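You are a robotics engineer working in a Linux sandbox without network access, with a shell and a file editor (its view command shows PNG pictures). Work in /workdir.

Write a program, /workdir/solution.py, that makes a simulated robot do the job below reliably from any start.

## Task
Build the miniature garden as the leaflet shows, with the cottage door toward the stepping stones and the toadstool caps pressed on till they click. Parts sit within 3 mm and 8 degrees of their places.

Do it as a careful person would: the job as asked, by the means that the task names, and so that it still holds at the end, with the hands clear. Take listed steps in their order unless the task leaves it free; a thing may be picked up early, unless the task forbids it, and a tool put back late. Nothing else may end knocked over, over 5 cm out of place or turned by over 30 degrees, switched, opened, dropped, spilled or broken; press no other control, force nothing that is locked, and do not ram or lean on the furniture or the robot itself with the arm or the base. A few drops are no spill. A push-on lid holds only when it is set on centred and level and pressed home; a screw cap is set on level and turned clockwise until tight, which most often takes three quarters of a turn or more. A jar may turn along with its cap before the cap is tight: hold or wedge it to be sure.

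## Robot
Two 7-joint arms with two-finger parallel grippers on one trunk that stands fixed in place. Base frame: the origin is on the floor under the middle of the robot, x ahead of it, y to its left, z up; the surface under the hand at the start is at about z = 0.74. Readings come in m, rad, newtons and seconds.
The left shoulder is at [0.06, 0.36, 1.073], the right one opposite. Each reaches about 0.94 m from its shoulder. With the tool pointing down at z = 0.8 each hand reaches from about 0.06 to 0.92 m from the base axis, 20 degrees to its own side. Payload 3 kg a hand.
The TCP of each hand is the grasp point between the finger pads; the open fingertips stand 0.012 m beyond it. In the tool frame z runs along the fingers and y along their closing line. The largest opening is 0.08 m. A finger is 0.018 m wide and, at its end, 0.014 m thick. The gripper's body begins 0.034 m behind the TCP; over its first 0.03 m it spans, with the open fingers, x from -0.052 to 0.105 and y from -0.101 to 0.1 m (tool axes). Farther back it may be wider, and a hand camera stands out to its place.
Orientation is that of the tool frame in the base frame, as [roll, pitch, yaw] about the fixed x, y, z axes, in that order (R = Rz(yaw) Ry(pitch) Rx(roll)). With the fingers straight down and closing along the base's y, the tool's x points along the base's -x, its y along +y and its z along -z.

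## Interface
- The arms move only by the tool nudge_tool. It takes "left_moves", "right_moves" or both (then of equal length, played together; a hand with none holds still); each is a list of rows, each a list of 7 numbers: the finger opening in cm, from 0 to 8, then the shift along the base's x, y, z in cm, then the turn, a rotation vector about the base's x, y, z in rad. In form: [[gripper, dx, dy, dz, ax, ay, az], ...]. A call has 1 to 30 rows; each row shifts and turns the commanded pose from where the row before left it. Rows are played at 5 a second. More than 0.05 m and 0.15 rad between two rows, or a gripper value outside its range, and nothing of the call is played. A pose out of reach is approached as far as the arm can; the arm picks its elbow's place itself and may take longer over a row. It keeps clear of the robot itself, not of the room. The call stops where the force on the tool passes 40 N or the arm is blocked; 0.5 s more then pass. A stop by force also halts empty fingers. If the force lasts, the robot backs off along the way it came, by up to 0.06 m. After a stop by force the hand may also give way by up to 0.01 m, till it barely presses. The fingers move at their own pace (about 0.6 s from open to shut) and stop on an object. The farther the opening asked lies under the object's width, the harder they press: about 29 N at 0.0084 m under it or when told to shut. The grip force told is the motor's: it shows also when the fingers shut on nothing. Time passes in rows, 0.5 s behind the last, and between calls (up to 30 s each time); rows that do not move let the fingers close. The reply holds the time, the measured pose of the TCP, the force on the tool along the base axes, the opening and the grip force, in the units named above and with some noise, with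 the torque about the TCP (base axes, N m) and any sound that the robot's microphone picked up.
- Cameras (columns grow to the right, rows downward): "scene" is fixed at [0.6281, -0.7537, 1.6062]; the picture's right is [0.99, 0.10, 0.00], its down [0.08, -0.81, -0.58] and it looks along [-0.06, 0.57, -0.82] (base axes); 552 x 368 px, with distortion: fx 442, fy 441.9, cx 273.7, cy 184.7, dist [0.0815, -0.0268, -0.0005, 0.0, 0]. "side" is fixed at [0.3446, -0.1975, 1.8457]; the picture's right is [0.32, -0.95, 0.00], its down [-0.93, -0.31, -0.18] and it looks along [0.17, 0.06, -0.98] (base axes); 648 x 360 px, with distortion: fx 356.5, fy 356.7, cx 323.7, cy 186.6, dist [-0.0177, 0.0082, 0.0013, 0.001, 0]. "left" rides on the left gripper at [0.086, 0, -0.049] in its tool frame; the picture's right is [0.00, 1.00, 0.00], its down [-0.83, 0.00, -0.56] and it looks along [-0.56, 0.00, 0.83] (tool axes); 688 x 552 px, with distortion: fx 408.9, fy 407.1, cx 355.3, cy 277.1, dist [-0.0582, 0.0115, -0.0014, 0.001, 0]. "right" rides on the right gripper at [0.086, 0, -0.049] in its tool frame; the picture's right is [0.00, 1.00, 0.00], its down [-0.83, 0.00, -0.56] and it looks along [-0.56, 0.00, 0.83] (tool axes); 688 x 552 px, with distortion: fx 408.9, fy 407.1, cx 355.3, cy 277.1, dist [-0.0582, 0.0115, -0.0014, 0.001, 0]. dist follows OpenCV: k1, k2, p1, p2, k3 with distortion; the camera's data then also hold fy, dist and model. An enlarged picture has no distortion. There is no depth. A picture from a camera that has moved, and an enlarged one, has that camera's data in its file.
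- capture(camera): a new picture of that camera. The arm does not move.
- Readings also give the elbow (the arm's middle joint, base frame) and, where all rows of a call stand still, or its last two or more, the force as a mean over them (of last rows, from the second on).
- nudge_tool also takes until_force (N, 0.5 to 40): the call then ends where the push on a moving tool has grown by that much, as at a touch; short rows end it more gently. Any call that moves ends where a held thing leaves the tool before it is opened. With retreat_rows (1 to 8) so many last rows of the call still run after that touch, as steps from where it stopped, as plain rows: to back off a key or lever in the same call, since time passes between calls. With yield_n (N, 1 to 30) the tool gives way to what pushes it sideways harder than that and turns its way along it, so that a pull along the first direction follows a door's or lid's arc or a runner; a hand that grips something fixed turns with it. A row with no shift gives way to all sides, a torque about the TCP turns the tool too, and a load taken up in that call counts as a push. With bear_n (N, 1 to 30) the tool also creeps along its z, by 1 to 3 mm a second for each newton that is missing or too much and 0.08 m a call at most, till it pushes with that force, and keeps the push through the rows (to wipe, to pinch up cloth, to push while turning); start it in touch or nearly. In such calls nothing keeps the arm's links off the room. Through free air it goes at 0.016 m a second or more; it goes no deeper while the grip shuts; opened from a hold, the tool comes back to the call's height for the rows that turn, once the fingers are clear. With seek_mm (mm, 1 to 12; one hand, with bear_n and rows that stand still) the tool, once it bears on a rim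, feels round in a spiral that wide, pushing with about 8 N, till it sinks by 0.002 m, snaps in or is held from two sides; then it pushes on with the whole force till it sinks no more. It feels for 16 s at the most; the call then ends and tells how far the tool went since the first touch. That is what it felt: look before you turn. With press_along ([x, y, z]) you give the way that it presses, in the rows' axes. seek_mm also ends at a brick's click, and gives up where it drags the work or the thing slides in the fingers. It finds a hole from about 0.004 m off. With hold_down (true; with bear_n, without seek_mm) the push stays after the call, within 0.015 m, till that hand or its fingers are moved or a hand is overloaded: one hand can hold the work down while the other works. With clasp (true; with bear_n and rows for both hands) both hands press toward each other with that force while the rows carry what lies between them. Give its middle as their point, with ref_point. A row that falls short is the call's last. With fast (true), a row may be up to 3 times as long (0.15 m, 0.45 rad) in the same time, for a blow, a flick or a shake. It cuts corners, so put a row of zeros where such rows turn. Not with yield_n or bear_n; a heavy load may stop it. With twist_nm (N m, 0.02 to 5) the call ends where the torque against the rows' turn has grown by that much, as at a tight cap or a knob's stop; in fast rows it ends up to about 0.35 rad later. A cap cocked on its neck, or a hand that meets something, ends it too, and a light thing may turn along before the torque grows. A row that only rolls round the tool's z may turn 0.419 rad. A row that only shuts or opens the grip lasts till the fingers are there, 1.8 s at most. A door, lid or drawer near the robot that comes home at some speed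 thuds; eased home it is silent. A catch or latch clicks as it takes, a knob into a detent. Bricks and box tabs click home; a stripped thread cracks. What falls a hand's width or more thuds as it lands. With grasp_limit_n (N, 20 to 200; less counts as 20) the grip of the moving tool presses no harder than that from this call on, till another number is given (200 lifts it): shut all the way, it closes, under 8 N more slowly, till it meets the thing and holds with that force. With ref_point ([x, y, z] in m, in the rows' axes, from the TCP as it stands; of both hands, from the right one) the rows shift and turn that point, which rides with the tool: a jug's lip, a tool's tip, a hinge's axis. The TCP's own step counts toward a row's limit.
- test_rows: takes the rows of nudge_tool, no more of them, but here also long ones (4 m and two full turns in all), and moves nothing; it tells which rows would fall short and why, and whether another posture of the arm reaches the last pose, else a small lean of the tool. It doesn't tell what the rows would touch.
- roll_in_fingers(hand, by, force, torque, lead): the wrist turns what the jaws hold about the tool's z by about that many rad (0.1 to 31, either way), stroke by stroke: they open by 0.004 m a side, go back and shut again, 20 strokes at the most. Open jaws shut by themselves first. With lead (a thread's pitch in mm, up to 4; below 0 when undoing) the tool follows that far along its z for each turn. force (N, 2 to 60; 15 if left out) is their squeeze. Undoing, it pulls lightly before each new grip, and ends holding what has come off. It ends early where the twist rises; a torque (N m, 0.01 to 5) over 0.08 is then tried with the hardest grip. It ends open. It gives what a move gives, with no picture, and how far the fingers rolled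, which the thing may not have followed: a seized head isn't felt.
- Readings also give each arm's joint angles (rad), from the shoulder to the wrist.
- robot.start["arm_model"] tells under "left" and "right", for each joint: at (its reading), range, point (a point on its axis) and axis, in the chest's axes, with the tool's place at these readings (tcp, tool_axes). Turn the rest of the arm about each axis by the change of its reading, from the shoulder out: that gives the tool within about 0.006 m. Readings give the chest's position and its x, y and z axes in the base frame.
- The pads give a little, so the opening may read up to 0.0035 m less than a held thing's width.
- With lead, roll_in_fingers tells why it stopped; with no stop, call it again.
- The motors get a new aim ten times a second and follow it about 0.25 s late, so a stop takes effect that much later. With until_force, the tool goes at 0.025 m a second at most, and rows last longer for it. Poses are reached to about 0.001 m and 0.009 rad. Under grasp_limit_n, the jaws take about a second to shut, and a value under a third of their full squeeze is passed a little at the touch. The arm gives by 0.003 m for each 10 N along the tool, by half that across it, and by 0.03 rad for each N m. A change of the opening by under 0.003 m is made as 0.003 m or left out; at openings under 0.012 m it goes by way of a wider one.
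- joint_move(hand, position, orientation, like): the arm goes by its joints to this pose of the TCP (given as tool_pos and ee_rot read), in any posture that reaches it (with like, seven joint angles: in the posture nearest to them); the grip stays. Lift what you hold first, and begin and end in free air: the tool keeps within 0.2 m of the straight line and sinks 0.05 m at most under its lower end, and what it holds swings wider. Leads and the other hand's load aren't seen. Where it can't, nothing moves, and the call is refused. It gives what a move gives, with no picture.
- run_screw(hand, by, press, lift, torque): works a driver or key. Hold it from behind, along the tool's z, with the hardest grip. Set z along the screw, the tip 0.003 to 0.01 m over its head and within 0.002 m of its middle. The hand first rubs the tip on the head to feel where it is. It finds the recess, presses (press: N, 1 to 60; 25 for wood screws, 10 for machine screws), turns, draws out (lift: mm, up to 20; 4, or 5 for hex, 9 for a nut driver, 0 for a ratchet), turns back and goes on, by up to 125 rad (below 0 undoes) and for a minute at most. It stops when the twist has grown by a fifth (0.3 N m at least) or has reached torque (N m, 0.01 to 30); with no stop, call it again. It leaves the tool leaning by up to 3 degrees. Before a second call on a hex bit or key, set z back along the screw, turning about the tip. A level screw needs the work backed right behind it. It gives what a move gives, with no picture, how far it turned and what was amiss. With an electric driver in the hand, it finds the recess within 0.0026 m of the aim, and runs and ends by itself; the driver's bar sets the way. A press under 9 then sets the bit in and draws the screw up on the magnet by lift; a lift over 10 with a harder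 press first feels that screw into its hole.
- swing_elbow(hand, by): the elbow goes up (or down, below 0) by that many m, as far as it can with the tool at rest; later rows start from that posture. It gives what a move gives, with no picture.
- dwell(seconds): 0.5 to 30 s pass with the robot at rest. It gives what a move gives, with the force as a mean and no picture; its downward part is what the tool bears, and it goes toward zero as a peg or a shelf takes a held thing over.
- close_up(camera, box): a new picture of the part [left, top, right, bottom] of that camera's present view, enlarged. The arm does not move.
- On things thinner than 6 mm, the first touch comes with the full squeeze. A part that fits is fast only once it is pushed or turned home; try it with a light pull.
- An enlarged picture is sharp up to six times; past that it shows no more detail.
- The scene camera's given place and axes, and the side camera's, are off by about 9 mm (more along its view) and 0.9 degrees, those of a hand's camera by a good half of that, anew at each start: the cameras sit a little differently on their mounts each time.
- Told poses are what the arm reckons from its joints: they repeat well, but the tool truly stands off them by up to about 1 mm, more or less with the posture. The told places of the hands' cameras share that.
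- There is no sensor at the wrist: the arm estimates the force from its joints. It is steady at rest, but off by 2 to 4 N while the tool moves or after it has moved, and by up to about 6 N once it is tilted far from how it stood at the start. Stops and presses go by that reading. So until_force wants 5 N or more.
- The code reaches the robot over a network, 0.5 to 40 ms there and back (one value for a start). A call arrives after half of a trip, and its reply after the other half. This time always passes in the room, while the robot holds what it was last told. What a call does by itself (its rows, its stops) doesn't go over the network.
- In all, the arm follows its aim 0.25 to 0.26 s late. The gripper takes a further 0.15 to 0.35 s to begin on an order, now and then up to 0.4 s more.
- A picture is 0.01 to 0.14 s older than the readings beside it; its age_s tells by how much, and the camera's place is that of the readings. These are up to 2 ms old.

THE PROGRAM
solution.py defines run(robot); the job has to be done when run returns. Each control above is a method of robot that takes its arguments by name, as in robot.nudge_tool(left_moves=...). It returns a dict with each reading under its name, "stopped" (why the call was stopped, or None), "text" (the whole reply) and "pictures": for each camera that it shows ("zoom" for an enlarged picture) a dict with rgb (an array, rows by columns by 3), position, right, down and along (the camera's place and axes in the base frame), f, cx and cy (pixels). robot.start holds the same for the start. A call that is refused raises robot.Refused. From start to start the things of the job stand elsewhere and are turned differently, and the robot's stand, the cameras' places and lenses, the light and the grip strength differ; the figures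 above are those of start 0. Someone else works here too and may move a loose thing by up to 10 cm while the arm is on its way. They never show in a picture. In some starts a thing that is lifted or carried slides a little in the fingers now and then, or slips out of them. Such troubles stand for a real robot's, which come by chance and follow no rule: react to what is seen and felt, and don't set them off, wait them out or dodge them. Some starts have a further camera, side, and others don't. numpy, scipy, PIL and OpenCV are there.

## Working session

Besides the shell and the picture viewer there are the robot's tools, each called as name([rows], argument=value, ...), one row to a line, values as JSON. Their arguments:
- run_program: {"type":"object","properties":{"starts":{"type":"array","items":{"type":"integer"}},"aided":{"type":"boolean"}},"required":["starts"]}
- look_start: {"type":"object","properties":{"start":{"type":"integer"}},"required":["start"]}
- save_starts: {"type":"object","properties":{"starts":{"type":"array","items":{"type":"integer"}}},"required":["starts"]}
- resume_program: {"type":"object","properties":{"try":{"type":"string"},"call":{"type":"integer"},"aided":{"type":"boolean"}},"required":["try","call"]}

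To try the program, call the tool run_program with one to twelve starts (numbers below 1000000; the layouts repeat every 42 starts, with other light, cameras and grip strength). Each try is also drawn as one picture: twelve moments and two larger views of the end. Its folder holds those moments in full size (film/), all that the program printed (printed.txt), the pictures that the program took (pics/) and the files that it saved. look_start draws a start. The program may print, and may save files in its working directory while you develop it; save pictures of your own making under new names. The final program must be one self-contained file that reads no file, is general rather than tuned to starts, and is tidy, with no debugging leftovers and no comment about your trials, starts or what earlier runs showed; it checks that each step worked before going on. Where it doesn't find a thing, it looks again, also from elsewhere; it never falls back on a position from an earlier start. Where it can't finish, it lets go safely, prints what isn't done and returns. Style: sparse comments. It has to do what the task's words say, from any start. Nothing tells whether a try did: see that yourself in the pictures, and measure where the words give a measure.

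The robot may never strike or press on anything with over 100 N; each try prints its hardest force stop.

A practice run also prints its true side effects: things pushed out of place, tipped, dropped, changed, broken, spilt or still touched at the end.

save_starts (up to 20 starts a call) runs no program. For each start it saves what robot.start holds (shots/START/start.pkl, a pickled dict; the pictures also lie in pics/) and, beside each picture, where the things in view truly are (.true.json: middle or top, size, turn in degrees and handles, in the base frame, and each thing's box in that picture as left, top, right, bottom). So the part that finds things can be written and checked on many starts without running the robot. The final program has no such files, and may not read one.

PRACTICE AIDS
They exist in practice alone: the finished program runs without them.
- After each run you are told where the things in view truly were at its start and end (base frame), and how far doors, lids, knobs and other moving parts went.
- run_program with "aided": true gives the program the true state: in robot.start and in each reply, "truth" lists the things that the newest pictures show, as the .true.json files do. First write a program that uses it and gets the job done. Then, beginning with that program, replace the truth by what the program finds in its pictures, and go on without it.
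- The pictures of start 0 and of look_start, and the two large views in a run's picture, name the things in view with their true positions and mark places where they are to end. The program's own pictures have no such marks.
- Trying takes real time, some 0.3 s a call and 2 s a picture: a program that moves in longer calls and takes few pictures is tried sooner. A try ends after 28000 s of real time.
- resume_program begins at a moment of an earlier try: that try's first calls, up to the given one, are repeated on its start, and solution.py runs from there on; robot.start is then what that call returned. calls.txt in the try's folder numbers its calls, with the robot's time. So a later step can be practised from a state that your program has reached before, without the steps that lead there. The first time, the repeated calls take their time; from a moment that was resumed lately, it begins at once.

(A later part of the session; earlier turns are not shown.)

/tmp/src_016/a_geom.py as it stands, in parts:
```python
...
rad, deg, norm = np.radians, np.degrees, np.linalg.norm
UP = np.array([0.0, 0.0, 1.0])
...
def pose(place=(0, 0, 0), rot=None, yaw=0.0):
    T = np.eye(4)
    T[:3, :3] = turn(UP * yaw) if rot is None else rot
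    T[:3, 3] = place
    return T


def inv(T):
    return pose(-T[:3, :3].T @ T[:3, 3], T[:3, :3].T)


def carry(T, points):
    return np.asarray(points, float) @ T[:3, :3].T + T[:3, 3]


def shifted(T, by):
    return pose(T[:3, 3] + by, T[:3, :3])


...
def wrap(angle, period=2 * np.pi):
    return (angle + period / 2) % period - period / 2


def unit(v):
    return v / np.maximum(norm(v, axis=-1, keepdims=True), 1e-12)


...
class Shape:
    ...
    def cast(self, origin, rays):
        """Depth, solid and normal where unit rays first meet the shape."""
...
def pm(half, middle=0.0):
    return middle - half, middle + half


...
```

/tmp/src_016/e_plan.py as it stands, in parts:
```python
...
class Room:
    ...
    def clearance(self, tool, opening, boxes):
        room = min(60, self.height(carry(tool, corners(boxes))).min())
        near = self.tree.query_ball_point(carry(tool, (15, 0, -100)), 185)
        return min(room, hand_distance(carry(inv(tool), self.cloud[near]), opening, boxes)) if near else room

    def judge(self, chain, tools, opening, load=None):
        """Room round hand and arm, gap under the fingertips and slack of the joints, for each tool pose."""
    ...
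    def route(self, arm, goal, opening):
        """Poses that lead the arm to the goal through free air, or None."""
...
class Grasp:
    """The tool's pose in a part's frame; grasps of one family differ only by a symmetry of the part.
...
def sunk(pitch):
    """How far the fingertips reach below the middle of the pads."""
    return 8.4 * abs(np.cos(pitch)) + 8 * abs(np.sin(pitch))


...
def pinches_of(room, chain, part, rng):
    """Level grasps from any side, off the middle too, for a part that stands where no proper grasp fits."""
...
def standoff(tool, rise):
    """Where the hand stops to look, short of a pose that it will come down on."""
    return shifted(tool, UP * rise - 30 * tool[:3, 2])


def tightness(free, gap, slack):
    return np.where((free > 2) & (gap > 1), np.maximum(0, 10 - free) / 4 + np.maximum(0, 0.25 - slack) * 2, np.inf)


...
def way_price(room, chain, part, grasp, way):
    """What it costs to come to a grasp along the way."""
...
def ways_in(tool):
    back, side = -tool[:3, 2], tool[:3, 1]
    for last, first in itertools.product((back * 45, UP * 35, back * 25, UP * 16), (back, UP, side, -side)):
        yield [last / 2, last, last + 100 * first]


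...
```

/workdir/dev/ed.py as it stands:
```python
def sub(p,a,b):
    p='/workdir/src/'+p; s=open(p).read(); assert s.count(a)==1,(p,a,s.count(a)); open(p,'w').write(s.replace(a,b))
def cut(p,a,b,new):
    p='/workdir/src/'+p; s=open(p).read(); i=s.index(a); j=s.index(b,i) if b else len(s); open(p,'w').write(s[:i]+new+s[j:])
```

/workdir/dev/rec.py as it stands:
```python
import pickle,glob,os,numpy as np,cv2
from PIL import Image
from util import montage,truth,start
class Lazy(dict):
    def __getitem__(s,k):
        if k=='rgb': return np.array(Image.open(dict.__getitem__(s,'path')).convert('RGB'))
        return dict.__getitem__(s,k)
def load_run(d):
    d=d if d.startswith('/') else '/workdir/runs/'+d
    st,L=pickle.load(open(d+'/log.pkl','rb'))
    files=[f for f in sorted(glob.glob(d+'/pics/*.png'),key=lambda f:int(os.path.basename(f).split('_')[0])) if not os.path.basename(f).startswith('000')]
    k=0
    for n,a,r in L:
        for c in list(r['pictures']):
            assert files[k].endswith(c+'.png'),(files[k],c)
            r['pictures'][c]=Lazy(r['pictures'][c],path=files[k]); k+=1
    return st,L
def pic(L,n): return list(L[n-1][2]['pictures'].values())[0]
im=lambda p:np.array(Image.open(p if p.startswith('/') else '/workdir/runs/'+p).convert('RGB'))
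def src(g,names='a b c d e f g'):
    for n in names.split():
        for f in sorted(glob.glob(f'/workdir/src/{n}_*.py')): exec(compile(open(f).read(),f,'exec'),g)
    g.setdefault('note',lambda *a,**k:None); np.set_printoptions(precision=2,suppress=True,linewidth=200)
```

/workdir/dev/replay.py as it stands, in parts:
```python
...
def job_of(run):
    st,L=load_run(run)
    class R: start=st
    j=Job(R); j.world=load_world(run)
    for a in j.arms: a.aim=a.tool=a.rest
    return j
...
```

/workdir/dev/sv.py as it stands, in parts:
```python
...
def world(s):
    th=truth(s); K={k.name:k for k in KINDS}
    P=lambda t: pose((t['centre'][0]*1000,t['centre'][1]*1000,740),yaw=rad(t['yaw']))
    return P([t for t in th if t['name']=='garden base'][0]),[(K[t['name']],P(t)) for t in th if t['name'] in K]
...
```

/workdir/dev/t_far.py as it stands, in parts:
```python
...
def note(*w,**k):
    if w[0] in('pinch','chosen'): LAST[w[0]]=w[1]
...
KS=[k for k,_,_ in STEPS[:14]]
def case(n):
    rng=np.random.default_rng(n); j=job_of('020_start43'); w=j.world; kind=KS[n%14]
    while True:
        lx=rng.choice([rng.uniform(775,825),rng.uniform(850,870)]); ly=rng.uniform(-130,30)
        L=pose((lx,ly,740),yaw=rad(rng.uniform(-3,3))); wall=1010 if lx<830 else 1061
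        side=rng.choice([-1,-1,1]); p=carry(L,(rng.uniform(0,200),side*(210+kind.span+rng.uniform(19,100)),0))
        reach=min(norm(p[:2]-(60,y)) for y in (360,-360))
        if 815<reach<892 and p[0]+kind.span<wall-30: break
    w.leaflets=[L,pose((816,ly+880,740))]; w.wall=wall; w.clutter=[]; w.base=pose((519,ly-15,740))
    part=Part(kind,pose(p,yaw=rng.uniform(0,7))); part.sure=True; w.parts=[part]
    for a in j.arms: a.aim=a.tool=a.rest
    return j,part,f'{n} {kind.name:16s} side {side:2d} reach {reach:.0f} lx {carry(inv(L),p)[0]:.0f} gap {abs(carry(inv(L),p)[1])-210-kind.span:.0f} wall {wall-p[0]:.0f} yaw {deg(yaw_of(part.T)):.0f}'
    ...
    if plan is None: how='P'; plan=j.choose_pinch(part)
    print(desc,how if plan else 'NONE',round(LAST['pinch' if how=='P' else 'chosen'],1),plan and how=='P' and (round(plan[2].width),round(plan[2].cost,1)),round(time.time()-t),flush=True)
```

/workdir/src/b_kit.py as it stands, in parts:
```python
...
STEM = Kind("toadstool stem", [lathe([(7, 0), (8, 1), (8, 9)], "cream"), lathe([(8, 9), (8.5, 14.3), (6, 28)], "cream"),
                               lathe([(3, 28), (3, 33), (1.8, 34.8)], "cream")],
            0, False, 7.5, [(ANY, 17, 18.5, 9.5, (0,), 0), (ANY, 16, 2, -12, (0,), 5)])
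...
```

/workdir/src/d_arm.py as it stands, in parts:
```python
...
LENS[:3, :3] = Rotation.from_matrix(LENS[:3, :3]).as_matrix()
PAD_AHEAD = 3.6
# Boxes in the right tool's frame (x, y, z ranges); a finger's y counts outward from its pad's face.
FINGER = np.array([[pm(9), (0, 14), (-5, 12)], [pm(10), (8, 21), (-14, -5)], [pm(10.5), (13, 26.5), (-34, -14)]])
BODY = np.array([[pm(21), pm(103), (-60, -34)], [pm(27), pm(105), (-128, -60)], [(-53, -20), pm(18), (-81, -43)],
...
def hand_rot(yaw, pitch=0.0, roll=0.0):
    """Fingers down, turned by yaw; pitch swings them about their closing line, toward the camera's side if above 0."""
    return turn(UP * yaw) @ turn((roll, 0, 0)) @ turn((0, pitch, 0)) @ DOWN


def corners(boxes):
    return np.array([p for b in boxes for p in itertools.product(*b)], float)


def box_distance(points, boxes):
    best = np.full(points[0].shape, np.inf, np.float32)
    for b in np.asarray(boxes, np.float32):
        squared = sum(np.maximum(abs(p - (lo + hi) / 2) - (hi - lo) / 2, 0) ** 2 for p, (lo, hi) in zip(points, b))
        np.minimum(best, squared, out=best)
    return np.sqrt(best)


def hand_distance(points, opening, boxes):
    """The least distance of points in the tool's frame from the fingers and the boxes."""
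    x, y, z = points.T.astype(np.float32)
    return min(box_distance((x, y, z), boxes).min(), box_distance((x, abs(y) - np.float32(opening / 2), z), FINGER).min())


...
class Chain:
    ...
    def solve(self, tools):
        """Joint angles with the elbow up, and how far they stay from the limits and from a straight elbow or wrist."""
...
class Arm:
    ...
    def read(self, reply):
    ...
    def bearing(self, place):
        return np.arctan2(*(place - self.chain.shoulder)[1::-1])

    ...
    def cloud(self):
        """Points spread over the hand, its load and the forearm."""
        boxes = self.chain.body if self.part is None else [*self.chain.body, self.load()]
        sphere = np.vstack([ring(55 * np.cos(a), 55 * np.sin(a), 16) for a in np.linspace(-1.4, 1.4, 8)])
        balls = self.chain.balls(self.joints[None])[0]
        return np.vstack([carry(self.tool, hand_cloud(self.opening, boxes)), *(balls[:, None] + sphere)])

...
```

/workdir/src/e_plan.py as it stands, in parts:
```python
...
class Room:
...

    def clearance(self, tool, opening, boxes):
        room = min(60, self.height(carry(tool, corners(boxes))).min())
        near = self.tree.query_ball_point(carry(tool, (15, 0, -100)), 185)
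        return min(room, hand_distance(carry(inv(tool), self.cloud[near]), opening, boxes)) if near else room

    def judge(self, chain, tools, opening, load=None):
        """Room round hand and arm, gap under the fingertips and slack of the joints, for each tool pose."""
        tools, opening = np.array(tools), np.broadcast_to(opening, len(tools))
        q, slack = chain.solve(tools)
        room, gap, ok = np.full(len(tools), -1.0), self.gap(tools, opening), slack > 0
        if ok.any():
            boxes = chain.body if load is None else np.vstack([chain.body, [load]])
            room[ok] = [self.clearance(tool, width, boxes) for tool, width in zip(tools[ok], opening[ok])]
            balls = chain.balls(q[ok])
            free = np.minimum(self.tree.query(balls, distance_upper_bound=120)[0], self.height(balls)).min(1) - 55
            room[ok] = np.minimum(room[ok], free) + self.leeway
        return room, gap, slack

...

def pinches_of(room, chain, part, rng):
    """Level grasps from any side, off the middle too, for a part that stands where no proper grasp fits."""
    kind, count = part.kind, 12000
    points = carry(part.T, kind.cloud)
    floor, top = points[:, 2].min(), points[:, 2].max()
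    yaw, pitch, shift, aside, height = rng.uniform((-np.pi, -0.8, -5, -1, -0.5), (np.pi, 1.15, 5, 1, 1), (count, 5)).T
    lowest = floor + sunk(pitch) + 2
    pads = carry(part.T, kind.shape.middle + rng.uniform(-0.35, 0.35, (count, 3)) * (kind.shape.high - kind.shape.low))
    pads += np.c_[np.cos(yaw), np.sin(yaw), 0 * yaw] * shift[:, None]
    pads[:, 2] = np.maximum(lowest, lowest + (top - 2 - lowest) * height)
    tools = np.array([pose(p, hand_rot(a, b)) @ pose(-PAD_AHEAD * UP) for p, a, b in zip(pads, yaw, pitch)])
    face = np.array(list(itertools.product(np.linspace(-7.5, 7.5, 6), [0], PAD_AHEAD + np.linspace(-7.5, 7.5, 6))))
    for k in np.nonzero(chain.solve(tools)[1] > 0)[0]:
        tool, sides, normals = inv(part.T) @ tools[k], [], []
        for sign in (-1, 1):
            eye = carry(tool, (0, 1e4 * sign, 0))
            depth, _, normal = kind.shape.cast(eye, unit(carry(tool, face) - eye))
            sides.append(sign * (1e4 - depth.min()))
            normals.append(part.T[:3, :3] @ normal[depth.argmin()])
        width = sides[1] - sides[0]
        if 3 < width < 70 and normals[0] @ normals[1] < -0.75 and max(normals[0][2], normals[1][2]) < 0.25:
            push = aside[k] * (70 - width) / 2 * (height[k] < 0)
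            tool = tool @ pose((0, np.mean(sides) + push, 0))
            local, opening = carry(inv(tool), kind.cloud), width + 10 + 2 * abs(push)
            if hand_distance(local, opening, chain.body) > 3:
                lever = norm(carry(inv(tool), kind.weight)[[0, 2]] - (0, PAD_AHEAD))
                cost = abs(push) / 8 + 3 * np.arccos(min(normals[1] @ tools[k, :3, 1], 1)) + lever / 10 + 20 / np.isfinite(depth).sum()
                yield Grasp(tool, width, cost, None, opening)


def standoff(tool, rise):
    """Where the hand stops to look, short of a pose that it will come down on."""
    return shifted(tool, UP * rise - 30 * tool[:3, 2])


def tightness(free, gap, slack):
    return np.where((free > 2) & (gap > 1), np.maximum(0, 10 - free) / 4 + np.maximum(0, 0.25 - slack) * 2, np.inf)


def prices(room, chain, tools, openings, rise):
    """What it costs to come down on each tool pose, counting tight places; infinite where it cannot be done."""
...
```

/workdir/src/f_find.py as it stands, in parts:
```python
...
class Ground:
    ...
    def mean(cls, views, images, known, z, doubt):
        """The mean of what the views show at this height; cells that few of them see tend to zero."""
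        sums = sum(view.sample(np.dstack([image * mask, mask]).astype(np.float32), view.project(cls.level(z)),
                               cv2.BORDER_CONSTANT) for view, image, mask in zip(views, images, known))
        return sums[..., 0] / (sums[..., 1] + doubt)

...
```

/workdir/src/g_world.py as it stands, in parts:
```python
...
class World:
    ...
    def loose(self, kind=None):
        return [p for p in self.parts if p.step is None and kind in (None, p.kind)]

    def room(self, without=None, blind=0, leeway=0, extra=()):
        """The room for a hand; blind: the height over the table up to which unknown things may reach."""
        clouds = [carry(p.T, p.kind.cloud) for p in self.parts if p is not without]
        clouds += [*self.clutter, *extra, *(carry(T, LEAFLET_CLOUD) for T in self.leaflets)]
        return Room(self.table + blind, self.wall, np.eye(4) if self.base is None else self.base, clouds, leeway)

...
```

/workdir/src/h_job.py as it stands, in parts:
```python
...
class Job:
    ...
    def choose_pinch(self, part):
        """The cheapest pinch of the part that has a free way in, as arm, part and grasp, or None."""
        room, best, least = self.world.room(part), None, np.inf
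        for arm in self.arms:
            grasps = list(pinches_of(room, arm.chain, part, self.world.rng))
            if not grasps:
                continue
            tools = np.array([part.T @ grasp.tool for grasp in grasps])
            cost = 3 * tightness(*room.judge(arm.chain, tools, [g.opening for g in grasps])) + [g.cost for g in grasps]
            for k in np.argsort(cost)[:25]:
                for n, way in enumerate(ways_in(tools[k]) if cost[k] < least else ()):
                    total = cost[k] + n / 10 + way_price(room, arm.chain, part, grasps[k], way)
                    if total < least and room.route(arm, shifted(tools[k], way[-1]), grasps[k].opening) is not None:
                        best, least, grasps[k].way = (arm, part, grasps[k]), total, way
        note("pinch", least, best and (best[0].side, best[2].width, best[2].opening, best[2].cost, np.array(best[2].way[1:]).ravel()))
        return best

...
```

```bash
cd /workdir/dev; cat ed.py; cp -r ../src /tmp/src_020; python3 - <<'E'
from ed import *
cut('e_plan','def pinches_of(','def standoff(','''def pinches_of(room, chain, part, rng):
    """Level grasps from any side, off the middle too, for a part that stands where no proper grasp fits.

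    They are drawn by chance, then again and again near the best; each round gives its cheapest, with their costs.
    """
    kind, points = part.kind, carry(part.T, part.kind.cloud)
    floor, top = points[:, 2].min(), points[:, 2].max()
    low, high = np.array([(-7, 7), (-0.8, 1.2), (-5, 5), (-2, 2), (-0.3, 1), *[pm(0.35)] * 3]).T
    draws, elite = rng.uniform(low, high, (12000, 8)), []
    for spread in (1, 1, 0.7, 0.5, 0.3):
        yaw, pitch, shift, aside, height = draws[:, :5].T
        lowest = floor + sunk(pitch) + 2
        pads = carry(part.T, kind.shape.middle + draws[:, 5:] * (kind.shape.high - kind.shape.low))
        pads += np.c_[np.cos(yaw), np.sin(yaw), 0 * yaw] * shift[:, None]
        pads[:, 2] = np.maximum(lowest, lowest + (top - 2 - lowest) * height)
        tools = np.array([pose(p, hand_rot(a, b)) @ pose(-PAD_AHEAD * UP) for p, a, b in zip(pads, yaw, pitch)])
        found = [(grasp, draws[k]) for k in np.nonzero(chain.solve(tools)[1] > 0)[0][:3000]
                 for grasp in [pinch_at(chain, part, tools[k], aside[k] - np.clip(aside[k], -1, 1))] if grasp]
        if found:
            free, gap, slack = room.judge(chain, [part.T @ g.tool for g, _ in found], [g.opening for g, _ in found])
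            cost = 3 * tightness(free, gap, slack) + [g.cost for g, _ in found]
            order = np.lexsort((-np.where(free > 0, free, -1), cost))
            yield [(cost[k], found[k][0]) for k in order[:12] if np.isfinite(cost[k])]
            elite = [found[k][1] for k in order[:max(40, len(order) * (free.max() <= 0))]]
        if elite:
            noise = spread * rng.normal(0, (0.12, 0.07, 2, 0.4, 0.15, 0.1, 0.1, 0.1), (4000, 8))
            draws = np.clip(rng.choice(elite, 4000) + noise, low, high)


def pinch_at(chain, part, tool, aside):
    """The pinch near a tool pose, or None if the pads find no hold; aside: how far off centre it is, from -1 to 1."""
    kind, tool, sides, normals = part.kind, inv(part.T) @ tool, [], []
    for sign in (-1, 1):
        eye = carry(tool, (0, 1e4 * sign, 0))
        depth, _, normal = kind.shape.cast(eye, unit(carry(tool, PAD) - eye))
        sides.append(sign * (1e4 - depth.min()))
        normals.append(normal[depth.argmin()])
    width = sides[1] - sides[0]
    if not (3 < width < 70 and normals[0] @ normals[1] < -0.75 and max(normals @ part.T[2, :3]) < 0.25):
        return None
    push = aside * (70 - width) / 2
    tool, opening = tool @ pose((0, np.mean(sides) + push, 0)), width + 10 + 2 * abs(push)
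    if hand_distance(carry(inv(tool), kind.cloud), opening, chain.body) < 3:
        return None
    lever = norm(carry(inv(tool), kind.weight)[[0, 2]] - (0, PAD_AHEAD))
    cost = abs(push) / 8 + 3 * np.arccos(min(normals[1] @ tool[:3, 1], 1)) + lever / 10 + 20 / np.isfinite(depth).sum()
    return Grasp(tool, width, cost, None, opening)


''')
sub('d_arm','PAD_AHEAD = 3.6\n','PAD_AHEAD = 3.6\nPAD = np.array(list(itertools.product(np.linspace(-7.5, 7.5, 6), [0], PAD_AHEAD + np.linspace(-7.5, 7.5, 6))))\n')
cut('h_job','            grasps = list(pinches_of(','        note("pinch"','''            for cost, grasp in itertools.chain.from_iterable(pinches_of(room, arm.chain, part, self.world.rng)):
                tool = part.T @ grasp.tool
                for n, way in enumerate(ways_in(tool)):
                    total = cost + n / 10
                    total += way_price(room, arm.chain, part, grasp, way) if total < least else 0
                    if total < least and room.route(arm, shifted(tool, way[-1]), grasp.opening) is not None:
                        best, least, grasp.way = (arm, part, grasp), total, way
''')
E
grep -n "PAD\b" ../src/*.py | head
cat >> t_far.py <<'E'
E
python3 - <<'E'
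s=open('/workdir/dev/t_far.py').read()
s=s.replace("def case(n):\n","def case(n):\n    if n<0:\n        j=job_of('020_start43'); j.world.rng=np.random.default_rng(-n); return j,[p for p in j.world.loose(STEM) if p.T[0,3]>900][0],'real43'\n")
s=s.replace("round(time.time()-t),flush","plan and how=='P' and (part.T@plan[2].tool)[:3,2],round(time.time()-t),flush")
open('/workdir/dev/t_far.py','w').write(s)
E
(OMP_NUM_THREADS=1 python3 t_far.py "[-1,-2,54,96,114,130,21,23]" > /tmp/f0.txt &  OMP_NUM_THREADS=1 python3 t_far.py "[-3,-4,31,39,41,115,131,137]" > /tmp/f1.txt; wait); cat /tmp/f0.txt /tmp/f1.txt
```

```text
def sub(p,a,b):
    p='/workdir/src/'+p; s=open(p).read(); assert s.count(a)==1,(p,a,s.count(a)); open(p,'w').write(s.replace(a,b))
def cut(p,a,b,new):
    p='/workdir/src/'+p; s=open(p).read(); i=s.index(a); j=s.index(b,i) if b else len(s); open(p,'w').write(s[:i]+new+s[j:])
real43 NONE inf None None 4
real43 NONE inf None None 3
54 toadstool cap    side -1 reach 879 lx 91 gap 73 wall 123 yaw 52 NONE inf None None 3
96 toadstool cap    side -1 reach 891 lx 137 gap 27 wall 61 yaw 26 NONE inf None None 3
114 lower fir tier   side -1 reach 885 lx 129 gap 54 wall 66 yaw -154 NONE inf None None 3
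130 fir top          side -1 reach 891 lx 91 gap 20 wall 112 yaw -157 NONE inf None None 4
21 footbridge       side -1 reach 887 lx 68 gap 55 wall 115 yaw -97 NONE inf None None 3
23 picket fence     side -1 reach 886 lx 149 gap 20 wall 68 yaw -98 NONE inf None None 3
real43 NONE inf None None 4
real43 NONE inf None None 4
31 cottage roof     side -1 reach 873 lx 116 gap 30 wall 79 yaw -82 NONE inf None None 4
39 toadstool stem   side -1 reach 881 lx 162 gap 21 wall 71 yaw -137 NONE inf None None 6
41 toadstool cap    side -1 reach 889 lx 70 gap 60 wall 115 yaw -118 NONE inf None None 5
115 cottage roof     side -1 reach 877 lx 92 gap 30 wall 124 yaw 173 NONE inf None None 3
131 chimney          side  1 reach 890 lx 144 gap 29 wall 67 yaw -116 NONE inf None None 3
137 toadstool stem   side -1 reach 891 lx 95 gap 65 wall 111 yaw 139 NONE inf None None 3Traceback (most recent call last):
  File "<stdin>", line 2, in <module>
  File "/workdir/dev/ed.py", line 4, in cut
    p='/workdir/src/'+p; s=open(p).read(); i=s.index(a); j=s.index(b,i) if b else len(s); open(p,'w').write(s[:i]+new+s[j:])
                           ~~~~^^^
FileNotFoundError: [Errno 2] No such file or directory: '/workdir/src/e_plan'
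```

```bash
cd /workdir/dev; sed -i "s#p='/workdir/src/'+p;#p='/workdir/src/'+p.replace('.py','')+'.py';#" ed.py; python3 - <<'E'
from ed import *
cut('e_plan','def pinches_of(','def standoff(','''def pinches_of(room, chain, part, rng):
    """Level grasps from any side, off the middle too, for a part that stands where no proper grasp fits.

    They are drawn by chance, then again and again near the best; each round gives its cheapest, with their costs.
    """
    kind, points = part.kind, carry(part.T, part.kind.cloud)
    floor, top = points[:, 2].min(), points[:, 2].max()
    low, high = np.array([(-7, 7), (-0.8, 1.2), (-5, 5), (-2, 2), (-0.3, 1), *[pm(0.35)] * 3]).T
    draws, elite = rng.uniform(low, high, (12000, 8)), []
    for spread in (1, 1, 0.7, 0.5, 0.3):
        yaw, pitch, shift, aside, height = draws[:, :5].T
        lowest = floor + sunk(pitch) + 2
        pads = carry(part.T, kind.shape.middle + draws[:, 5:] * (kind.shape.high - kind.shape.low))
        pads += np.c_[np.cos(yaw), np.sin(yaw), 0 * yaw] * shift[:, None]
        pads[:, 2] = np.maximum(lowest, lowest + (top - 2 - lowest) * height)
        tools = np.array([pose(p, hand_rot(a, b)) @ pose(-PAD_AHEAD * UP) for p, a, b in zip(pads, yaw, pitch)])
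        found = [(grasp, draws[k]) for k in np.nonzero(chain.solve(tools)[1] > 0)[0][:3000]
                 for grasp in [pinch_at(chain, part, tools[k], aside[k] - np.clip(aside[k], -1, 1))] if grasp]
        if found:
            free, gap, slack = room.judge(chain, [part.T @ g.tool for g, _ in found], [g.opening for g, _ in found])
            cost = 3 * tightness(free, gap, slack) + [g.cost for g, _ in found]
            order = np.lexsort((-np.where(free > 0, free, -1), cost))
            yield [(cost[k], found[k][0]) for k in order[:12] if np.isfinite(cost[k])]
            elite = [found[k][1] for k in order[:max(40, len(order) * (free.max() <= 0))]]
        if elite:
            noise = spread * rng.normal(0, (0.12, 0.07, 2, 0.4, 0.15, 0.1, 0.1, 0.1), (4000, 8))
            draws = np.clip(rng.choice(elite, 4000) + noise, low, high)


def pinch_at(chain, part, tool, aside):
    """The pinch near a tool pose, or None if the pads find no hold; aside: how far off centre it is, from -1 to 1."""
    kind, tool, sides, normals = part.kind, inv(part.T) @ tool, [], []
    for sign in (-1, 1):
        eye = carry(tool, (0, 1e4 * sign, 0))
        depth, _, normal = kind.shape.cast(eye, unit(carry(tool, PAD) - eye))
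        sides.append(sign * (1e4 - depth.min()))
        normals.append(normal[depth.argmin()])
    width = sides[1] - sides[0]
    if not (3 < width < 70 and normals[0] @ normals[1] < -0.75 and max(normals @ part.T[2, :3]) < 0.25):
        return None
    push = aside * (70 - width) / 2
    tool, opening = tool @ pose((0, np.mean(sides) + push, 0)), width + 10 + 2 * abs(push)
    if hand_distance(carry(inv(tool), kind.cloud), opening, chain.body) < 3:
        return None
    lever = norm(carry(inv(tool), kind.weight)[[0, 2]] - (0, PAD_AHEAD))
    cost = abs(push) / 8 + 3 * np.arccos(min(normals[1] @ tool[:3, 1], 1)) + lever / 10 + 20 / np.isfinite(depth).sum()
    return Grasp(tool, width, cost, None, opening)


''')
sub('d_arm','PAD_AHEAD = 3.6\n','PAD_AHEAD = 3.6\nPAD = np.array(list(itertools.product(np.linspace(-7.5, 7.5, 6), [0], PAD_AHEAD + np.linspace(-7.5, 7.5, 6))))\n')
cut('h_job','            grasps = list(pinches_of(','        note("pinch"','''            for cost, grasp in itertools.chain.from_iterable(pinches_of(room, arm.chain, part, self.world.rng)):
                tool = part.T @ grasp.tool
                for n, way in enumerate(ways_in(tool)):
                    total = cost + n / 10
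                    total += way_price(room, arm.chain, part, grasp, way) if total < least else 0
                    if total < least and room.route(arm, shifted(tool, way[-1]), grasp.opening) is not None:
                        best, least, grasp.way = (arm, part, grasp), total, way
''')
E
(OMP_NUM_THREADS=1 python3 t_far.py "[-1,-2,54,96,114,130,21,23]" > /tmp/f0.txt &  OMP_NUM_THREADS=1 python3 t_far.py "[-3,-4,31,39,41,115,131,137]" > /tmp/f1.txt; wait); cat /tmp/f0.txt /tmp/f1.txt
```

```text
real43 P 14.5 (13, np.float64(5.8)) [ 0.54 -0.07 -0.84] 40
real43 P 14.7 (13, np.float64(6.4)) [ 0.54 -0.08 -0.84] 41
54 toadstool cap    side -1 reach 879 lx 91 gap 73 wall 123 yaw 52 P 7.4 (32, np.float64(4.2)) [ 0.53  0.09 -0.84] 34
96 toadstool cap    side -1 reach 891 lx 137 gap 27 wall 61 yaw 26 NONE inf None None 21
114 lower fir tier   side -1 reach 885 lx 129 gap 54 wall 66 yaw -154 NONE inf None None 19
130 fir top          side -1 reach 891 lx 91 gap 20 wall 112 yaw -157 NONE inf None None 17
21 footbridge       side -1 reach 887 lx 68 gap 55 wall 115 yaw -97 P 10.9 (61, np.float64(4.8)) [ 0.53  0.17 -0.83] 28
23 picket fence     side -1 reach 886 lx 149 gap 20 wall 68 yaw -98 NONE inf None None 21
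real43 P 14.5 (13, np.float64(8.2)) [ 0.54 -0.12 -0.83] 38
real43 P 13.2 (14, np.float64(6.1)) [ 0.53 -0.1  -0.84] 40
31 cottage roof     side -1 reach 873 lx 116 gap 30 wall 79 yaw -82 NONE inf None None 23
39 toadstool stem   side -1 reach 881 lx 162 gap 21 wall 71 yaw -137 NONE inf None None 29
41 toadstool cap    side -1 reach 889 lx 70 gap 60 wall 115 yaw -118 NONE inf None None 20
115 cottage roof     side -1 reach 877 lx 92 gap 30 wall 124 yaw 173 NONE inf None None 22
131 chimney          side  1 reach 890 lx 144 gap 29 wall 67 yaw -116 NONE inf None None 23
137 toadstool stem   side -1 reach 891 lx 95 gap 65 wall 111 yaw 139 P 22.3 (15, np.float64(6.6)) [ 0.6   0.12 -0.79] 27
```

```bash
cd /workdir/dev; cat > t_far3.py <<'E'
from t_far import *
import replay
for n in eval(sys.argv[1]):
    j,part,desc=case(n); room=j.world.room(part); arm=min(j.arms,key=lambda a:norm(a.chain.shoulder-part.T[:3,3])); print(desc)
    b=arm.bearing(part.T[:3,3])
    for r,lst in enumerate(pinches_of(room,arm.chain,part,j.world.rng)):
        out=[]
        for cost,g in lst[:4]:
            tool=part.T@g.tool; ws=[way_price(room,arm.chain,part,g,way) for way in ways_in(tool)]
            rt=[room.route(arm,shifted(tool,way[-1]),g.opening) is not None for way,w in zip(ways_in(tool),ws) if np.isfinite(w)]
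            out.append(f'c{cost:.0f} y{deg(wrap(np.arctan2(tool[1,2],tool[0,2])-b)):.0f} p{deg(np.arccos(-tool[2,2])):.0f} ways{np.isfinite(ws).sum()} routes{sum(rt)}')
        print('  ',r,len(lst),out)
E
(OMP_NUM_THREADS=1 python3 t_far3.py "[-1,114,23,31]" > /tmp/f0.txt &  OMP_NUM_THREADS=1 python3 t_far3.py "[39,41,115,131]" > /tmp/f1.txt; wait); cat /tmp/f0.txt /tmp/f1.txt
```

```text
real43
   0 0 []
   1 11 ['c9 y-3 p36 ways0 routes0', 'c9 y-2 p35 ways0 routes0', 'c9 y-2 p35 ways0 routes0', 'c10 y-1 p37 ways0 routes0']
   2 12 ['c7 y-4 p32 ways0 routes0', 'c7 y0 p33 ways0 routes0', 'c8 y-0 p34 ways0 routes0', 'c8 y0 p34 ways0 routes0']
   3 12 ['c7 y-4 p33 ways0 routes0', 'c7 y-4 p32 ways0 routes0', 'c7 y-7 p34 ways1 routes1', 'c7 y-5 p34 ways1 routes1']
   4 12 ['c6 y-4 p32 ways1 routes1', 'c7 y-7 p33 ways1 routes1', 'c7 y-3 p33 ways0 routes0', 'c7 y-1 p33 ways0 routes0']
114 lower fir tier   side -1 reach 885 lx 129 gap 54 wall 66 yaw -154
   0 0 []
   1 0 []
   2 0 []
   3 0 []
   4 0 []
23 picket fence     side -1 reach 886 lx 149 gap 20 wall 68 yaw -98
   0 0 []
   1 0 []
   2 0 []
   3 0 []
   4 0 []
31 cottage roof     side -1 reach 873 lx 116 gap 30 wall 79 yaw -82
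   0 0 []
   1 0 []
   2 0 []
   3 0 []
   4 0 []
39 toadstool stem   side -1 reach 881 lx 162 gap 21 wall 71 yaw -137
   0 0 []
   1 0 []
   2 0 []
   3 0 []
   4 1 ['c13 y-8 p34 ways0 routes0']
41 toadstool cap    side -1 reach 889 lx 70 gap 60 wall 115 yaw -118
   0 0 []
   1 0 []
   2 0 []
   3 0 []
   4 0 []
115 cottage roof     side -1 reach 877 lx 92 gap 30 wall 124 yaw 173
   0 0 []
   1 0 []
   2 0 []
   3 0 []
   4 0 []
131 chimney          side  1 reach 890 lx 144 gap 29 wall 67 yaw -116
   0 0 []
   1 0 []
   2 0 []
   3 0 []
   4 0 []
```

```bash
cd /workdir/dev; python3 - <<'E'
from ed import *
cut('e_plan','        if found:\n            free, gap','        if elite:','''        if found:
            tools, openings = [part.T @ g.tool for g, _ in found], [g.opening for g, _ in found]
            free, gap, slack = room.judge(chain, tools, openings)
            cost = 3 * tightness(free, gap, slack) + [g.cost for g, _ in found]
            narrow = [room.clearance(T, 0, chain.body[:2] * [[0], [0.4], [1]], False) for T in tools]
            order = np.lexsort((-np.array(narrow), cost))
            yield [(cost[k], found[k][0]) for k in order[:12] if np.isfinite(cost[k])]
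            elite = [found[k][1] for k in order[:len(order) // 30 + 10]]
''')
cut('e_plan','    def clearance(','    def judge(','''    def clearance(self, tool, opening, boxes,full=True):
        room = min(60, self.height(carry(tool, corners(boxes))).min())
        near = self.tree.query_ball_point(carry(tool, (15, 0, -100)), 185)
        if not full: return box_distance(carry(inv(tool), self.cloud[near]).T,boxes).min() if near else 60
        return min(room, hand_distance(carry(inv(tool), self.cloud[near]), opening, boxes)) if near else room

''')
E
(OMP_NUM_THREADS=1 python3 t_far3.py "[-1,114,23,31]" > /tmp/f0.txt &  OMP_NUM_THREADS=1 python3 t_far3.py "[39,41,115,131]" > /tmp/f1.txt; wait); cat /tmp/f0.txt /tmp/f1.txt
```

```text
real43
   0 0 []
   1 6 ['c11 y1 p37 ways0 routes0', 'c11 y-2 p37 ways0 routes0', 'c12 y2 p34 ways0 routes0', 'c12 y1 p34 ways0 routes0']
   2 12 ['c8 y-1 p33 ways0 routes0', 'c9 y-3 p35 ways0 routes0', 'c9 y-8 p31 ways1 routes1', 'c9 y-3 p35 ways0 routes0']
   3 12 ['c7 y-0 p32 ways0 routes0', 'c7 y-3 p34 ways1 routes1', 'c7 y-7 p34 ways1 routes1', 'c7 y-6 p33 ways1 routes1']
   4 12 ['c7 y-3 p33 ways0 routes0', 'c7 y-6 p32 ways1 routes1', 'c7 y-6 p33 ways1 routes1', 'c7 y-4 p32 ways0 routes0']
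114 lower fir tier   side -1 reach 885 lx 129 gap 54 wall 66 yaw -154
   0 0 []
   1 1 ['c9 y40 p50 ways8 routes8']
   2 4 ['c8 y38 p48 ways8 routes8', 'c8 y40 p50 ways8 routes8', 'c9 y39 p50 ways8 routes8', 'c10 y38 p51 ways5 routes5']
   3 12 ['c6 y39 p46 ways8 routes8', 'c6 y38 p47 ways8 routes8', 'c7 y38 p47 ways8 routes8', 'c7 y39 p47 ways8 routes8']
   4 12 ['c4 y39 p44 ways8 routes8', 'c4 y39 p45 ways8 routes8', 'c4 y39 p43 ways8 routes8', 'c5 y38 p47 ways8 routes8']
23 picket fence     side -1 reach 886 lx 149 gap 20 wall 68 yaw -98
   0 0 []
   1 0 []
   2 0 []
   3 0 []
   4 0 []
31 cottage roof     side -1 reach 873 lx 116 gap 30 wall 79 yaw -82
   0 0 []
   1 0 []
   2 1 ['c8 y39 p49 ways8 routes8']
   3 9 ['c8 y41 p46 ways8 routes8', 'c8 y40 p46 ways8 routes8', 'c8 y40 p49 ways8 routes8', 'c8 y39 p51 ways6 routes6']
   4 12 ['c7 y41 p47 ways8 routes8', 'c7 y42 p48 ways8 routes8', 'c7 y41 p48 ways8 routes8', 'c8 y41 p44 ways8 routes8']
39 toadstool stem   side -1 reach 881 lx 162 gap 21 wall 71 yaw -137
   0 0 []
   1 0 []
   2 0 []
   3 0 []
   4 0 []
41 toadstool cap    side -1 reach 889 lx 70 gap 60 wall 115 yaw -118
   0 0 []
   1 0 []
   2 0 []
   3 0 []
   4 0 []
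115 cottage roof     side -1 reach 877 lx 92 gap 30 wall 124 yaw 173
   0 0 []
   1 0 []
   2 0 []
   3 0 []
   4 0 []
131 chimney          side  1 reach 890 lx 144 gap 29 wall 67 yaw -116
   0 0 []
   1 0 []
   2 0 []
   3 0 []
   4 0 []
```

```bash
cd /workdir/dev; python3 - <<'E'
from ed import *
cut('e_plan','        if found:\n            tools, op','        if elite:','''        if found:
            tools = np.array([part.T @ grasp.tool for grasp, _ in found])
            free, gap, slack = room.judge(chain, tools, [grasp.opening for grasp, _ in found])
            cost = 3 * tightness(free, gap, slack) + [grasp.cost for grasp, _ in found]
            promise = np.where(free < 0, free, room.tree.query(tools[:, :3, 3] - 100 * tools[:, :3, 2])[0] + 20 * free)
            order = np.lexsort((-promise, cost))
            yield [(cost[k], found[k][0]) for k in order[:12] if np.isfinite(cost[k])]
            elite = [found[k][1] for k in order[:len(order) // 30 + 10]]
''')
cut('e_plan','    def clearance(','    def judge(','''    def clearance(self, tool, opening, boxes):
        room = min(60, self.height(carry(tool, corners(boxes))).min())
        near = self.tree.query_ball_point(carry(tool, (15, 0, -100)), 185)
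        return min(room, hand_distance(carry(inv(tool), self.cloud[near]), opening, boxes)) if near else room

''')
E
(OMP_NUM_THREADS=1 python3 t_far3.py "[-1,-2,114,23,31]" > /tmp/f0.txt &  OMP_NUM_THREADS=1 python3 t_far3.py "[-3,39,41,115,131]" > /tmp/f1.txt; wait); cat /tmp/f0.txt /tmp/f1.txt
```

```text
real43
   0 0 []
   1 2 ['c10 y-2 p34 ways0 routes0', 'c11 y0 p38 ways0 routes0']
   2 12 ['c8 y-0 p34 ways0 routes0', 'c9 y-0 p36 ways0 routes0', 'c10 y3 p35 ways0 routes0', 'c10 y-1 p36 ways0 routes0']
   3 12 ['c8 y-1 p33 ways0 routes0', 'c8 y0 p35 ways0 routes0', 'c8 y-1 p35 ways0 routes0', 'c8 y1 p34 ways0 routes0']
   4 12 ['c7 y-0 p34 ways0 routes0', 'c7 y0 p33 ways0 routes0', 'c7 y-0 p33 ways0 routes0', 'c8 y0 p33 ways0 routes0']
real43
   0 1 ['c10 y1 p36 ways0 routes0']
   1 12 ['c8 y-1 p33 ways0 routes0', 'c8 y-1 p33 ways0 routes0', 'c9 y-1 p33 ways0 routes0', 'c9 y-6 p34 ways1 routes1']
   2 12 ['c8 y-4 p33 ways0 routes0', 'c8 y-2 p33 ways0 routes0', 'c8 y-1 p33 ways0 routes0', 'c8 y-4 p34 ways1 routes1']
   3 12 ['c7 y0 p33 ways0 routes0', 'c7 y-4 p33 ways1 routes1', 'c7 y-5 p33 ways1 routes1', 'c8 y-7 p32 ways1 routes1']
   4 12 ['c7 y-5 p32 ways1 routes1', 'c7 y-1 p33 ways0 routes0', 'c7 y-4 p33 ways1 routes1', 'c7 y-6 p33 ways0 routes0']
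114 lower fir tier   side -1 reach 885 lx 129 gap 54 wall 66 yaw -154
   0 0 []
   1 0 []
   2 0 []
   3 0 []
   4 0 []
23 picket fence     side -1 reach 886 lx 149 gap 20 wall 68 yaw -98
   0 0 []
   1 0 []
   2 0 []
   3 0 []
   4 0 []
31 cottage roof     side -1 reach 873 lx 116 gap 30 wall 79 yaw -82
   0 0 []
   1 0 []
   2 0 []
   3 0 []
   4 0 []
real43
   0 0 []
   1 12 ['c8 y1 p35 ways0 routes0', 'c9 y0 p33 ways0 routes0', 'c9 y-10 p35 ways1 routes1', 'c9 y-1 p35 ways0 routes0']
   2 12 ['c7 y1 p33 ways0 routes0', 'c8 y-4 p32 ways0 routes0', 'c8 y-1 p33 ways0 routes0', 'c8 y-10 p32 ways1 routes1']
   3 12 ['c7 y-5 p32 ways1 routes1', 'c7 y-6 p33 ways1 routes1', 'c7 y0 p33 ways0 routes0', 'c7 y-0 p32 ways0 routes0']
   4 12 ['c7 y-5 p31 ways1 routes1', 'c7 y-6 p33 ways1 routes1', 'c7 y-8 p33 ways1 routes1', 'c7 y-7 p33 ways1 routes1']
39 toadstool stem   side -1 reach 881 lx 162 gap 21 wall 71 yaw -137
   0 0 []
   1 0 []
   2 0 []
   3 0 []
   4 0 []
41 toadstool cap    side -1 reach 889 lx 70 gap 60 wall 115 yaw -118
   0 0 []
   1 0 []
   2 0 []
   3 0 []
   4 0 []
115 cottage roof     side -1 reach 877 lx 92 gap 30 wall 124 yaw 173
   0 0 []
   1 0 []
   2 0 []
   3 0 []
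   4 0 []
131 chimney          side  1 reach 890 lx 144 gap 29 wall 67 yaw -116
   0 0 []
   1 0 []
   2 0 []
   3 0 []
   4 0 []
```

```bash
cd /workdir/dev; python3 - <<'E'
from ed import *
cut('e_plan','def pinches_of(','def pinch_at(','''def pinches_of(room, chain, part, rng):
    """Level grasps from any side, off the middle too, for a part that stands where no proper grasp fits.

    They are drawn by chance, then round after round near the most promising; the cheapest come with their costs.
    """
    kind, points = part.kind, carry(part.T, part.kind.cloud)
    floor, top = points[:, 2].min(), points[:, 2].max()
    low, high = np.array([(-7, 7), (-0.8, 1.2), (-5, 5), (-2, 2), (-0.3, 1), *[pm(0.35)] * 3]).T
    draws = rng.uniform(low, high, (20000, 8))
    for spread in (1.5, 1, 1, 0.7, 0.5, 0.3, 0):
        yaw, pitch, shift, aside, height = draws[:, :5].T
        lowest = floor + sunk(pitch) + 2
        pads = carry(part.T, kind.shape.middle + draws[:, 5:] * (kind.shape.high - kind.shape.low))
        pads += np.c_[np.cos(yaw), np.sin(yaw), 0 * yaw] * shift[:, None]
        pads[:, 2] = np.maximum(lowest, lowest + (top - 2 - lowest) * height)
        tools = np.array([pose(p, hand_rot(a, b)) @ pose(-PAD_AHEAD * UP) for p, a, b in zip(pads, yaw, pitch)])
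        ranked = np.nonzero(chain.solve(tools)[1] > 0)[0][:2500]
        grasps = {k: grasp for k in ranked for grasp in [pinch_at(chain, part, tools[k], aside[k] - np.clip(aside[k], -1, 1))] if grasp}
        if grasps:
            tools = np.array([part.T @ grasp.tool for grasp in grasps.values()])
            free, gap, slack = room.judge(chain, tools, [grasp.opening for grasp in grasps.values()])
            cost = 3 * tightness(free, gap, slack) + [grasp.cost for grasp in grasps.values()]
            promise = np.where(free < 0, free, room.tree.query(tools[:, :3, 3] - 100 * tools[:, :3, 2])[0] + 20 * free)
            order = np.lexsort((-promise, cost))
            ranked = np.r_[np.array(list(grasps))[order], np.setdiff1d(ranked, list(grasps))]
            yield from zip(cost[order[:10]], map(grasps.get, ranked))
        if not len(ranked):
            return
        parents = ranked[(len(ranked) * rng.random(4000) ** (4 / spread if spread else 1)).astype(int)]
        draws = np.clip(draws[parents] + spread * rng.normal(0, (0.08, 0.06, 2, 0.4, 0.15, 0.1, 0.1, 0.1), (4000, 8)), low, high)


''')
E
cat > t_far3.py <<'E'
from t_far import *
import replay
for n in eval(sys.argv[1]):
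    j,part,desc=case(n); room=j.world.room(part); arm=min(j.arms,key=lambda a:norm(a.chain.shoulder-part.T[:3,3])); t=time.time()
    b=arm.bearing(part.T[:3,3]); L=list(pinches_of(room,arm.chain,part,j.world.rng)); print(desc,round(time.time()-t))
    for r in range(0,len(L),10):
        out=[]; lst=[x for x in L[r:r+10] if np.isfinite(x[0])]
        for cost,g in lst[:4]:
            tool=part.T@g.tool; ws=[way_price(room,arm.chain,part,g,way) for way in ways_in(tool)]
            out.append(f'c{cost:.0f} y{deg(wrap(np.arctan2(tool[1,2],tool[0,2])-b)):.0f} p{deg(np.arccos(-tool[2,2])):.0f} ways{np.isfinite(ws).sum()}')
        if lst: print('  ',r//10,len(lst),out)
E
(OMP_NUM_THREADS=1 python3 t_far3.py "[-1,-2,114,23,31]" > /tmp/f0.txt &  OMP_NUM_THREADS=1 python3 t_far3.py "[-3,39,41,115,131]" > /tmp/f1.txt; wait); cat /tmp/f0.txt /tmp/f1.txt
```

```text
real43 20
   0 1 ['c11 y-6 p33 ways0']
   1 10 ['c8 y-9 p32 ways1', 'c8 y-5 p33 ways1', 'c8 y-10 p32 ways1', 'c8 y-1 p34 ways0']
   2 10 ['c7 y-7 p32 ways1', 'c7 y-2 p33 ways0', 'c7 y-7 p32 ways1', 'c8 y-4 p31 ways0']
   3 10 ['c7 y-6 p33 ways1', 'c7 y-5 p32 ways0', 'c7 y-6 p33 ways1', 'c7 y-8 p33 ways1']
   4 10 ['c7 y-5 p33 ways1', 'c7 y-4 p32 ways1', 'c7 y-5 p33 ways1', 'c7 y-5 p32 ways1']
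   5 10 ['c6 y-5 p33 ways1', 'c6 y-5 p33 ways1', 'c7 y-4 p32 ways1', 'c7 y-4 p33 ways0']
   6 10 ['c6 y-5 p33 ways1', 'c6 y-4 p32 ways1', 'c6 y-5 p33 ways1', 'c6 y-5 p33 ways1']
real43 20
   0 1 ['c10 y1 p36 ways0']
   1 10 ['c8 y-1 p32 ways0', 'c8 y-2 p33 ways0', 'c8 y1 p33 ways0', 'c9 y-0 p34 ways0']
   2 10 ['c7 y-0 p33 ways0', 'c8 y-0 p32 ways0', 'c8 y-0 p32 ways0', 'c8 y-0 p32 ways0']
   3 10 ['c8 y-0 p35 ways0', 'c8 y-0 p32 ways0', 'c8 y1 p32 ways0', 'c8 y-0 p33 ways0']
   4 10 ['c7 y-2 p33 ways0', 'c7 y-4 p33 ways1', 'c7 y-4 p32 ways1', 'c7 y0 p32 ways0']
   5 10 ['c6 y-4 p32 ways1', 'c7 y-2 p32 ways0', 'c7 y-2 p33 ways0', 'c7 y-2 p33 ways0']
   6 10 ['c6 y-4 p32 ways1', 'c6 y-4 p32 ways1', 'c6 y-5 p32 ways1', 'c6 y-5 p33 ways1']
114 lower fir tier   side -1 reach 885 lx 129 gap 54 wall 66 yaw -154 12
23 picket fence     side -1 reach 886 lx 149 gap 20 wall 68 yaw -98 15
   6 1 ['c15 y35 p38 ways4']
31 cottage roof     side -1 reach 873 lx 116 gap 30 wall 79 yaw -82 15
real43 20
   0 2 ['c10 y-0 p36 ways0', 'c10 y-2 p36 ways0']
   1 10 ['c9 y-1 p35 ways0', 'c9 y-7 p35 ways0', 'c9 y-1 p36 ways0', 'c9 y-2 p37 ways0']
   2 10 ['c8 y0 p34 ways0', 'c8 y-7 p33 ways1', 'c8 y-4 p35 ways1', 'c8 y-7 p33 ways1']
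   3 10 ['c7 y-2 p33 ways0', 'c7 y-6 p32 ways1', 'c7 y-3 p32 ways0', 'c8 y-0 p34 ways0']
   4 10 ['c7 y-1 p33 ways0', 'c7 y-2 p33 ways0', 'c7 y-5 p34 ways0', 'c7 y-2 p32 ways0']
   5 10 ['c6 y-4 p33 ways1', 'c6 y-5 p33 ways1', 'c7 y-6 p32 ways1', 'c7 y-1 p33 ways0']
   6 10 ['c6 y-3 p32 ways0', 'c6 y-4 p32 ways1', 'c6 y-3 p32 ways1', 'c6 y-3 p33 ways0']
39 toadstool stem   side -1 reach 881 lx 162 gap 21 wall 71 yaw -137 18
   2 1 ['c13 y40 p55 ways1']
   3 2 ['c13 y38 p57 ways0', 'c14 y38 p53 ways1']
   4 10 ['c12 y37 p57 ways0', 'c12 y39 p57 ways0', 'c12 y40 p59 ways0', 'c12 y40 p58 ways0']
   5 10 ['c12 y39 p57 ways0', 'c12 y38 p55 ways0', 'c12 y38 p57 ways0', 'c12 y37 p56 ways0']
   6 10 ['c12 y38 p56 ways0', 'c12 y38 p57 ways0', 'c12 y38 p56 ways0', 'c12 y37 p56 ways0']
41 toadstool cap    side -1 reach 889 lx 70 gap 60 wall 115 yaw -118 12
115 cottage roof     side -1 reach 877 lx 92 gap 30 wall 124 yaw 173 12
   6 1 ['c12 y32 p29 ways9']
131 chimney          side  1 reach 890 lx 144 gap 29 wall 67 yaw -116 16
```

```bash
cd /workdir/dev; cat > t_far4.py <<'E'
from t_far import *
import replay,inspect
s=open('../src/e_plan.py').read(); a=s.index('def pinches_of'); s=s[a:s.index('def pinch_at')].replace("            yield from","            print(len(ranked),len(grasps),[(round(deg(wrap(yaw[k]-np.pi))),round(deg(pitch[k])),round(free[o]),round(promise[o])) for k,o in zip(ranked,order[:7])], np.histogram(deg(wrap(yaw[list(grasps)]-np.pi)),[-180,-60,-20,20,35,45,60,180])[0])\n            yield from")
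exec(s,replay.__dict__)
for n in eval(sys.argv[1]):
    j,part,desc=case(n); room=j.world.room(part); arm=min(j.arms,key=lambda a:norm(a.chain.shoulder-part.T[:3,3])); print(desc,deg(arm.bearing(part.T[:3,3])))
    L=list(replay.pinches_of(room,arm.chain,part,j.world.rng))
E
python3 t_far4.py "[31,114]"
```

```text
31 cottage roof     side -1 reach 873 lx 116 gap 30 wall 79 yaw -82 4.262667566141306
1115 664 [(-147, -26, 0, 96), (-153, -31, 0, 91), (-158, -35, 0, 89), (-153, -30, 0, 89), (-154, -31, 0, 88), (-157, -30, 0, 88), (-162, -34, 0, 87)] [276  26 197   1   1   0 163]
2500 1775 [(-147, -35, 0, 100), (-144, -31, 0, 100), (-146, -28, 0, 97), (-147, -30, 0, 97), (-148, -29, 0, 96), (-150, -29, 0, 96), (-149, -28, 0, 96)] [982  23 512   1   0   0 257]
2500 1819 [(-139, -30, 0, 106), (-143, -37, 0, 105), (-143, -30, 0, 103), (-142, -30, 0, 102), (-147, -36, 0, 102), (-148, -36, 0, 101), (-143, -29, 0, 101)] [1357    9  336    0    0    0  117]
2500 1695 [(-139, -30, 0, 106), (-140, -30, 0, 106), (-141, -30, 0, 105), (-139, -30, 0, 105), (-139, -29, 0, 105), (-141, -30, 0, 105), (-139, -28, 0, 105)] [1476    3  162    0    0    0   54]
2500 1577 [(-139, -30, 0, 106), (-139, -30, 0, 106), (-139, -30, 0, 106), (-139, -30, 0, 106), (-139, -30, 0, 106), (-139, -30, 0, 106), (-139, -30, 0, 106)] [1496    1   62    0    0    0   18]
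2500 1579 [(-139, -30, 0, 106), (-139, -30, 0, 106), (-139, -30, 0, 106), (-139, -30, 0, 106), (-139, -30, 0, 106), (-139, -30, 0, 106), (-139, -30, 0, 106)] [1540    0   32    0    0    0    7]
2500 1583 [(-139, -30, 0, 106), (-139, -30, 0, 106), (-139, -30, 0, 106), (-139, -30, 0, 106), (-139, -30, 0, 106), (-139, -30, 0, 106), (-139, -30, 0, 106)] [1571    0   10    0    0    0    2]
114 lower fir tier   side -1 reach 885 lx 129 gap 54 wall 66 yaw -154 3.4327678008025524
458 103 [(12, 32, 0, 95), (9, 42, 0, 93), (9, 42, 0, 92), (8, 44, 0, 91), (6, 40, 0, 89), (6, 40, 0, 88), (4, 46, 0, 84)] [31 12 34  0  3  1 22]
2151 582 [(11, 38, 0, 102), (8, 43, 0, 101), (13, 31, 0, 99), (10, 41, 0, 98), (15, 32, 0, 98), (13, 37, 0, 97), (14, 33, 0, 97)] [116  76 300   0   3   4  83]
2338 940 [(13, 36, 0, 105), (13, 36, 0, 105), (13, 34, 0, 105), (12, 36, 0, 104), (12, 37, 0, 104), (12, 37, 0, 104), (14, 35, 0, 104)] [ 86  66 724   0   1   2  61]
2102 925 [(14, 33, 0, 106), (14, 35, 0, 106), (14, 34, 0, 105), (13, 35, 0, 105), (13, 34, 0, 105), (13, 37, 0, 105), (13, 33, 0, 105)] [ 45  41 810   0   0   0  29]
2106 1104 [(16, 31, 0, 107), (15, 31, 0, 106), (14, 32, 0, 106), (14, 34, 0, 106), (14, 32, 0, 106), (15, 33, 0, 106), (14, 34, 0, 106)] [  19   21 1054    0    0    0   10]
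2382 1308 [(15, 31, 0, 107), (15, 32, 0, 107), (15, 32, 0, 107), (15, 33, 0, 107), (15, 32, 0, 107), (16, 33, 0, 107), (15, 32, 0, 107)] [   3    5 1297    0    0    0    3]
2500 1091 [(15, 32, 0, 113), (16, 31, 0, 113), (15, 32, 0, 112), (15, 33, 0, 111), (16, 31, 0, 108), (16, 31, 0, 108), (15, 32, 0, 107)] [   0    3 1087    0    0    0    1]
```

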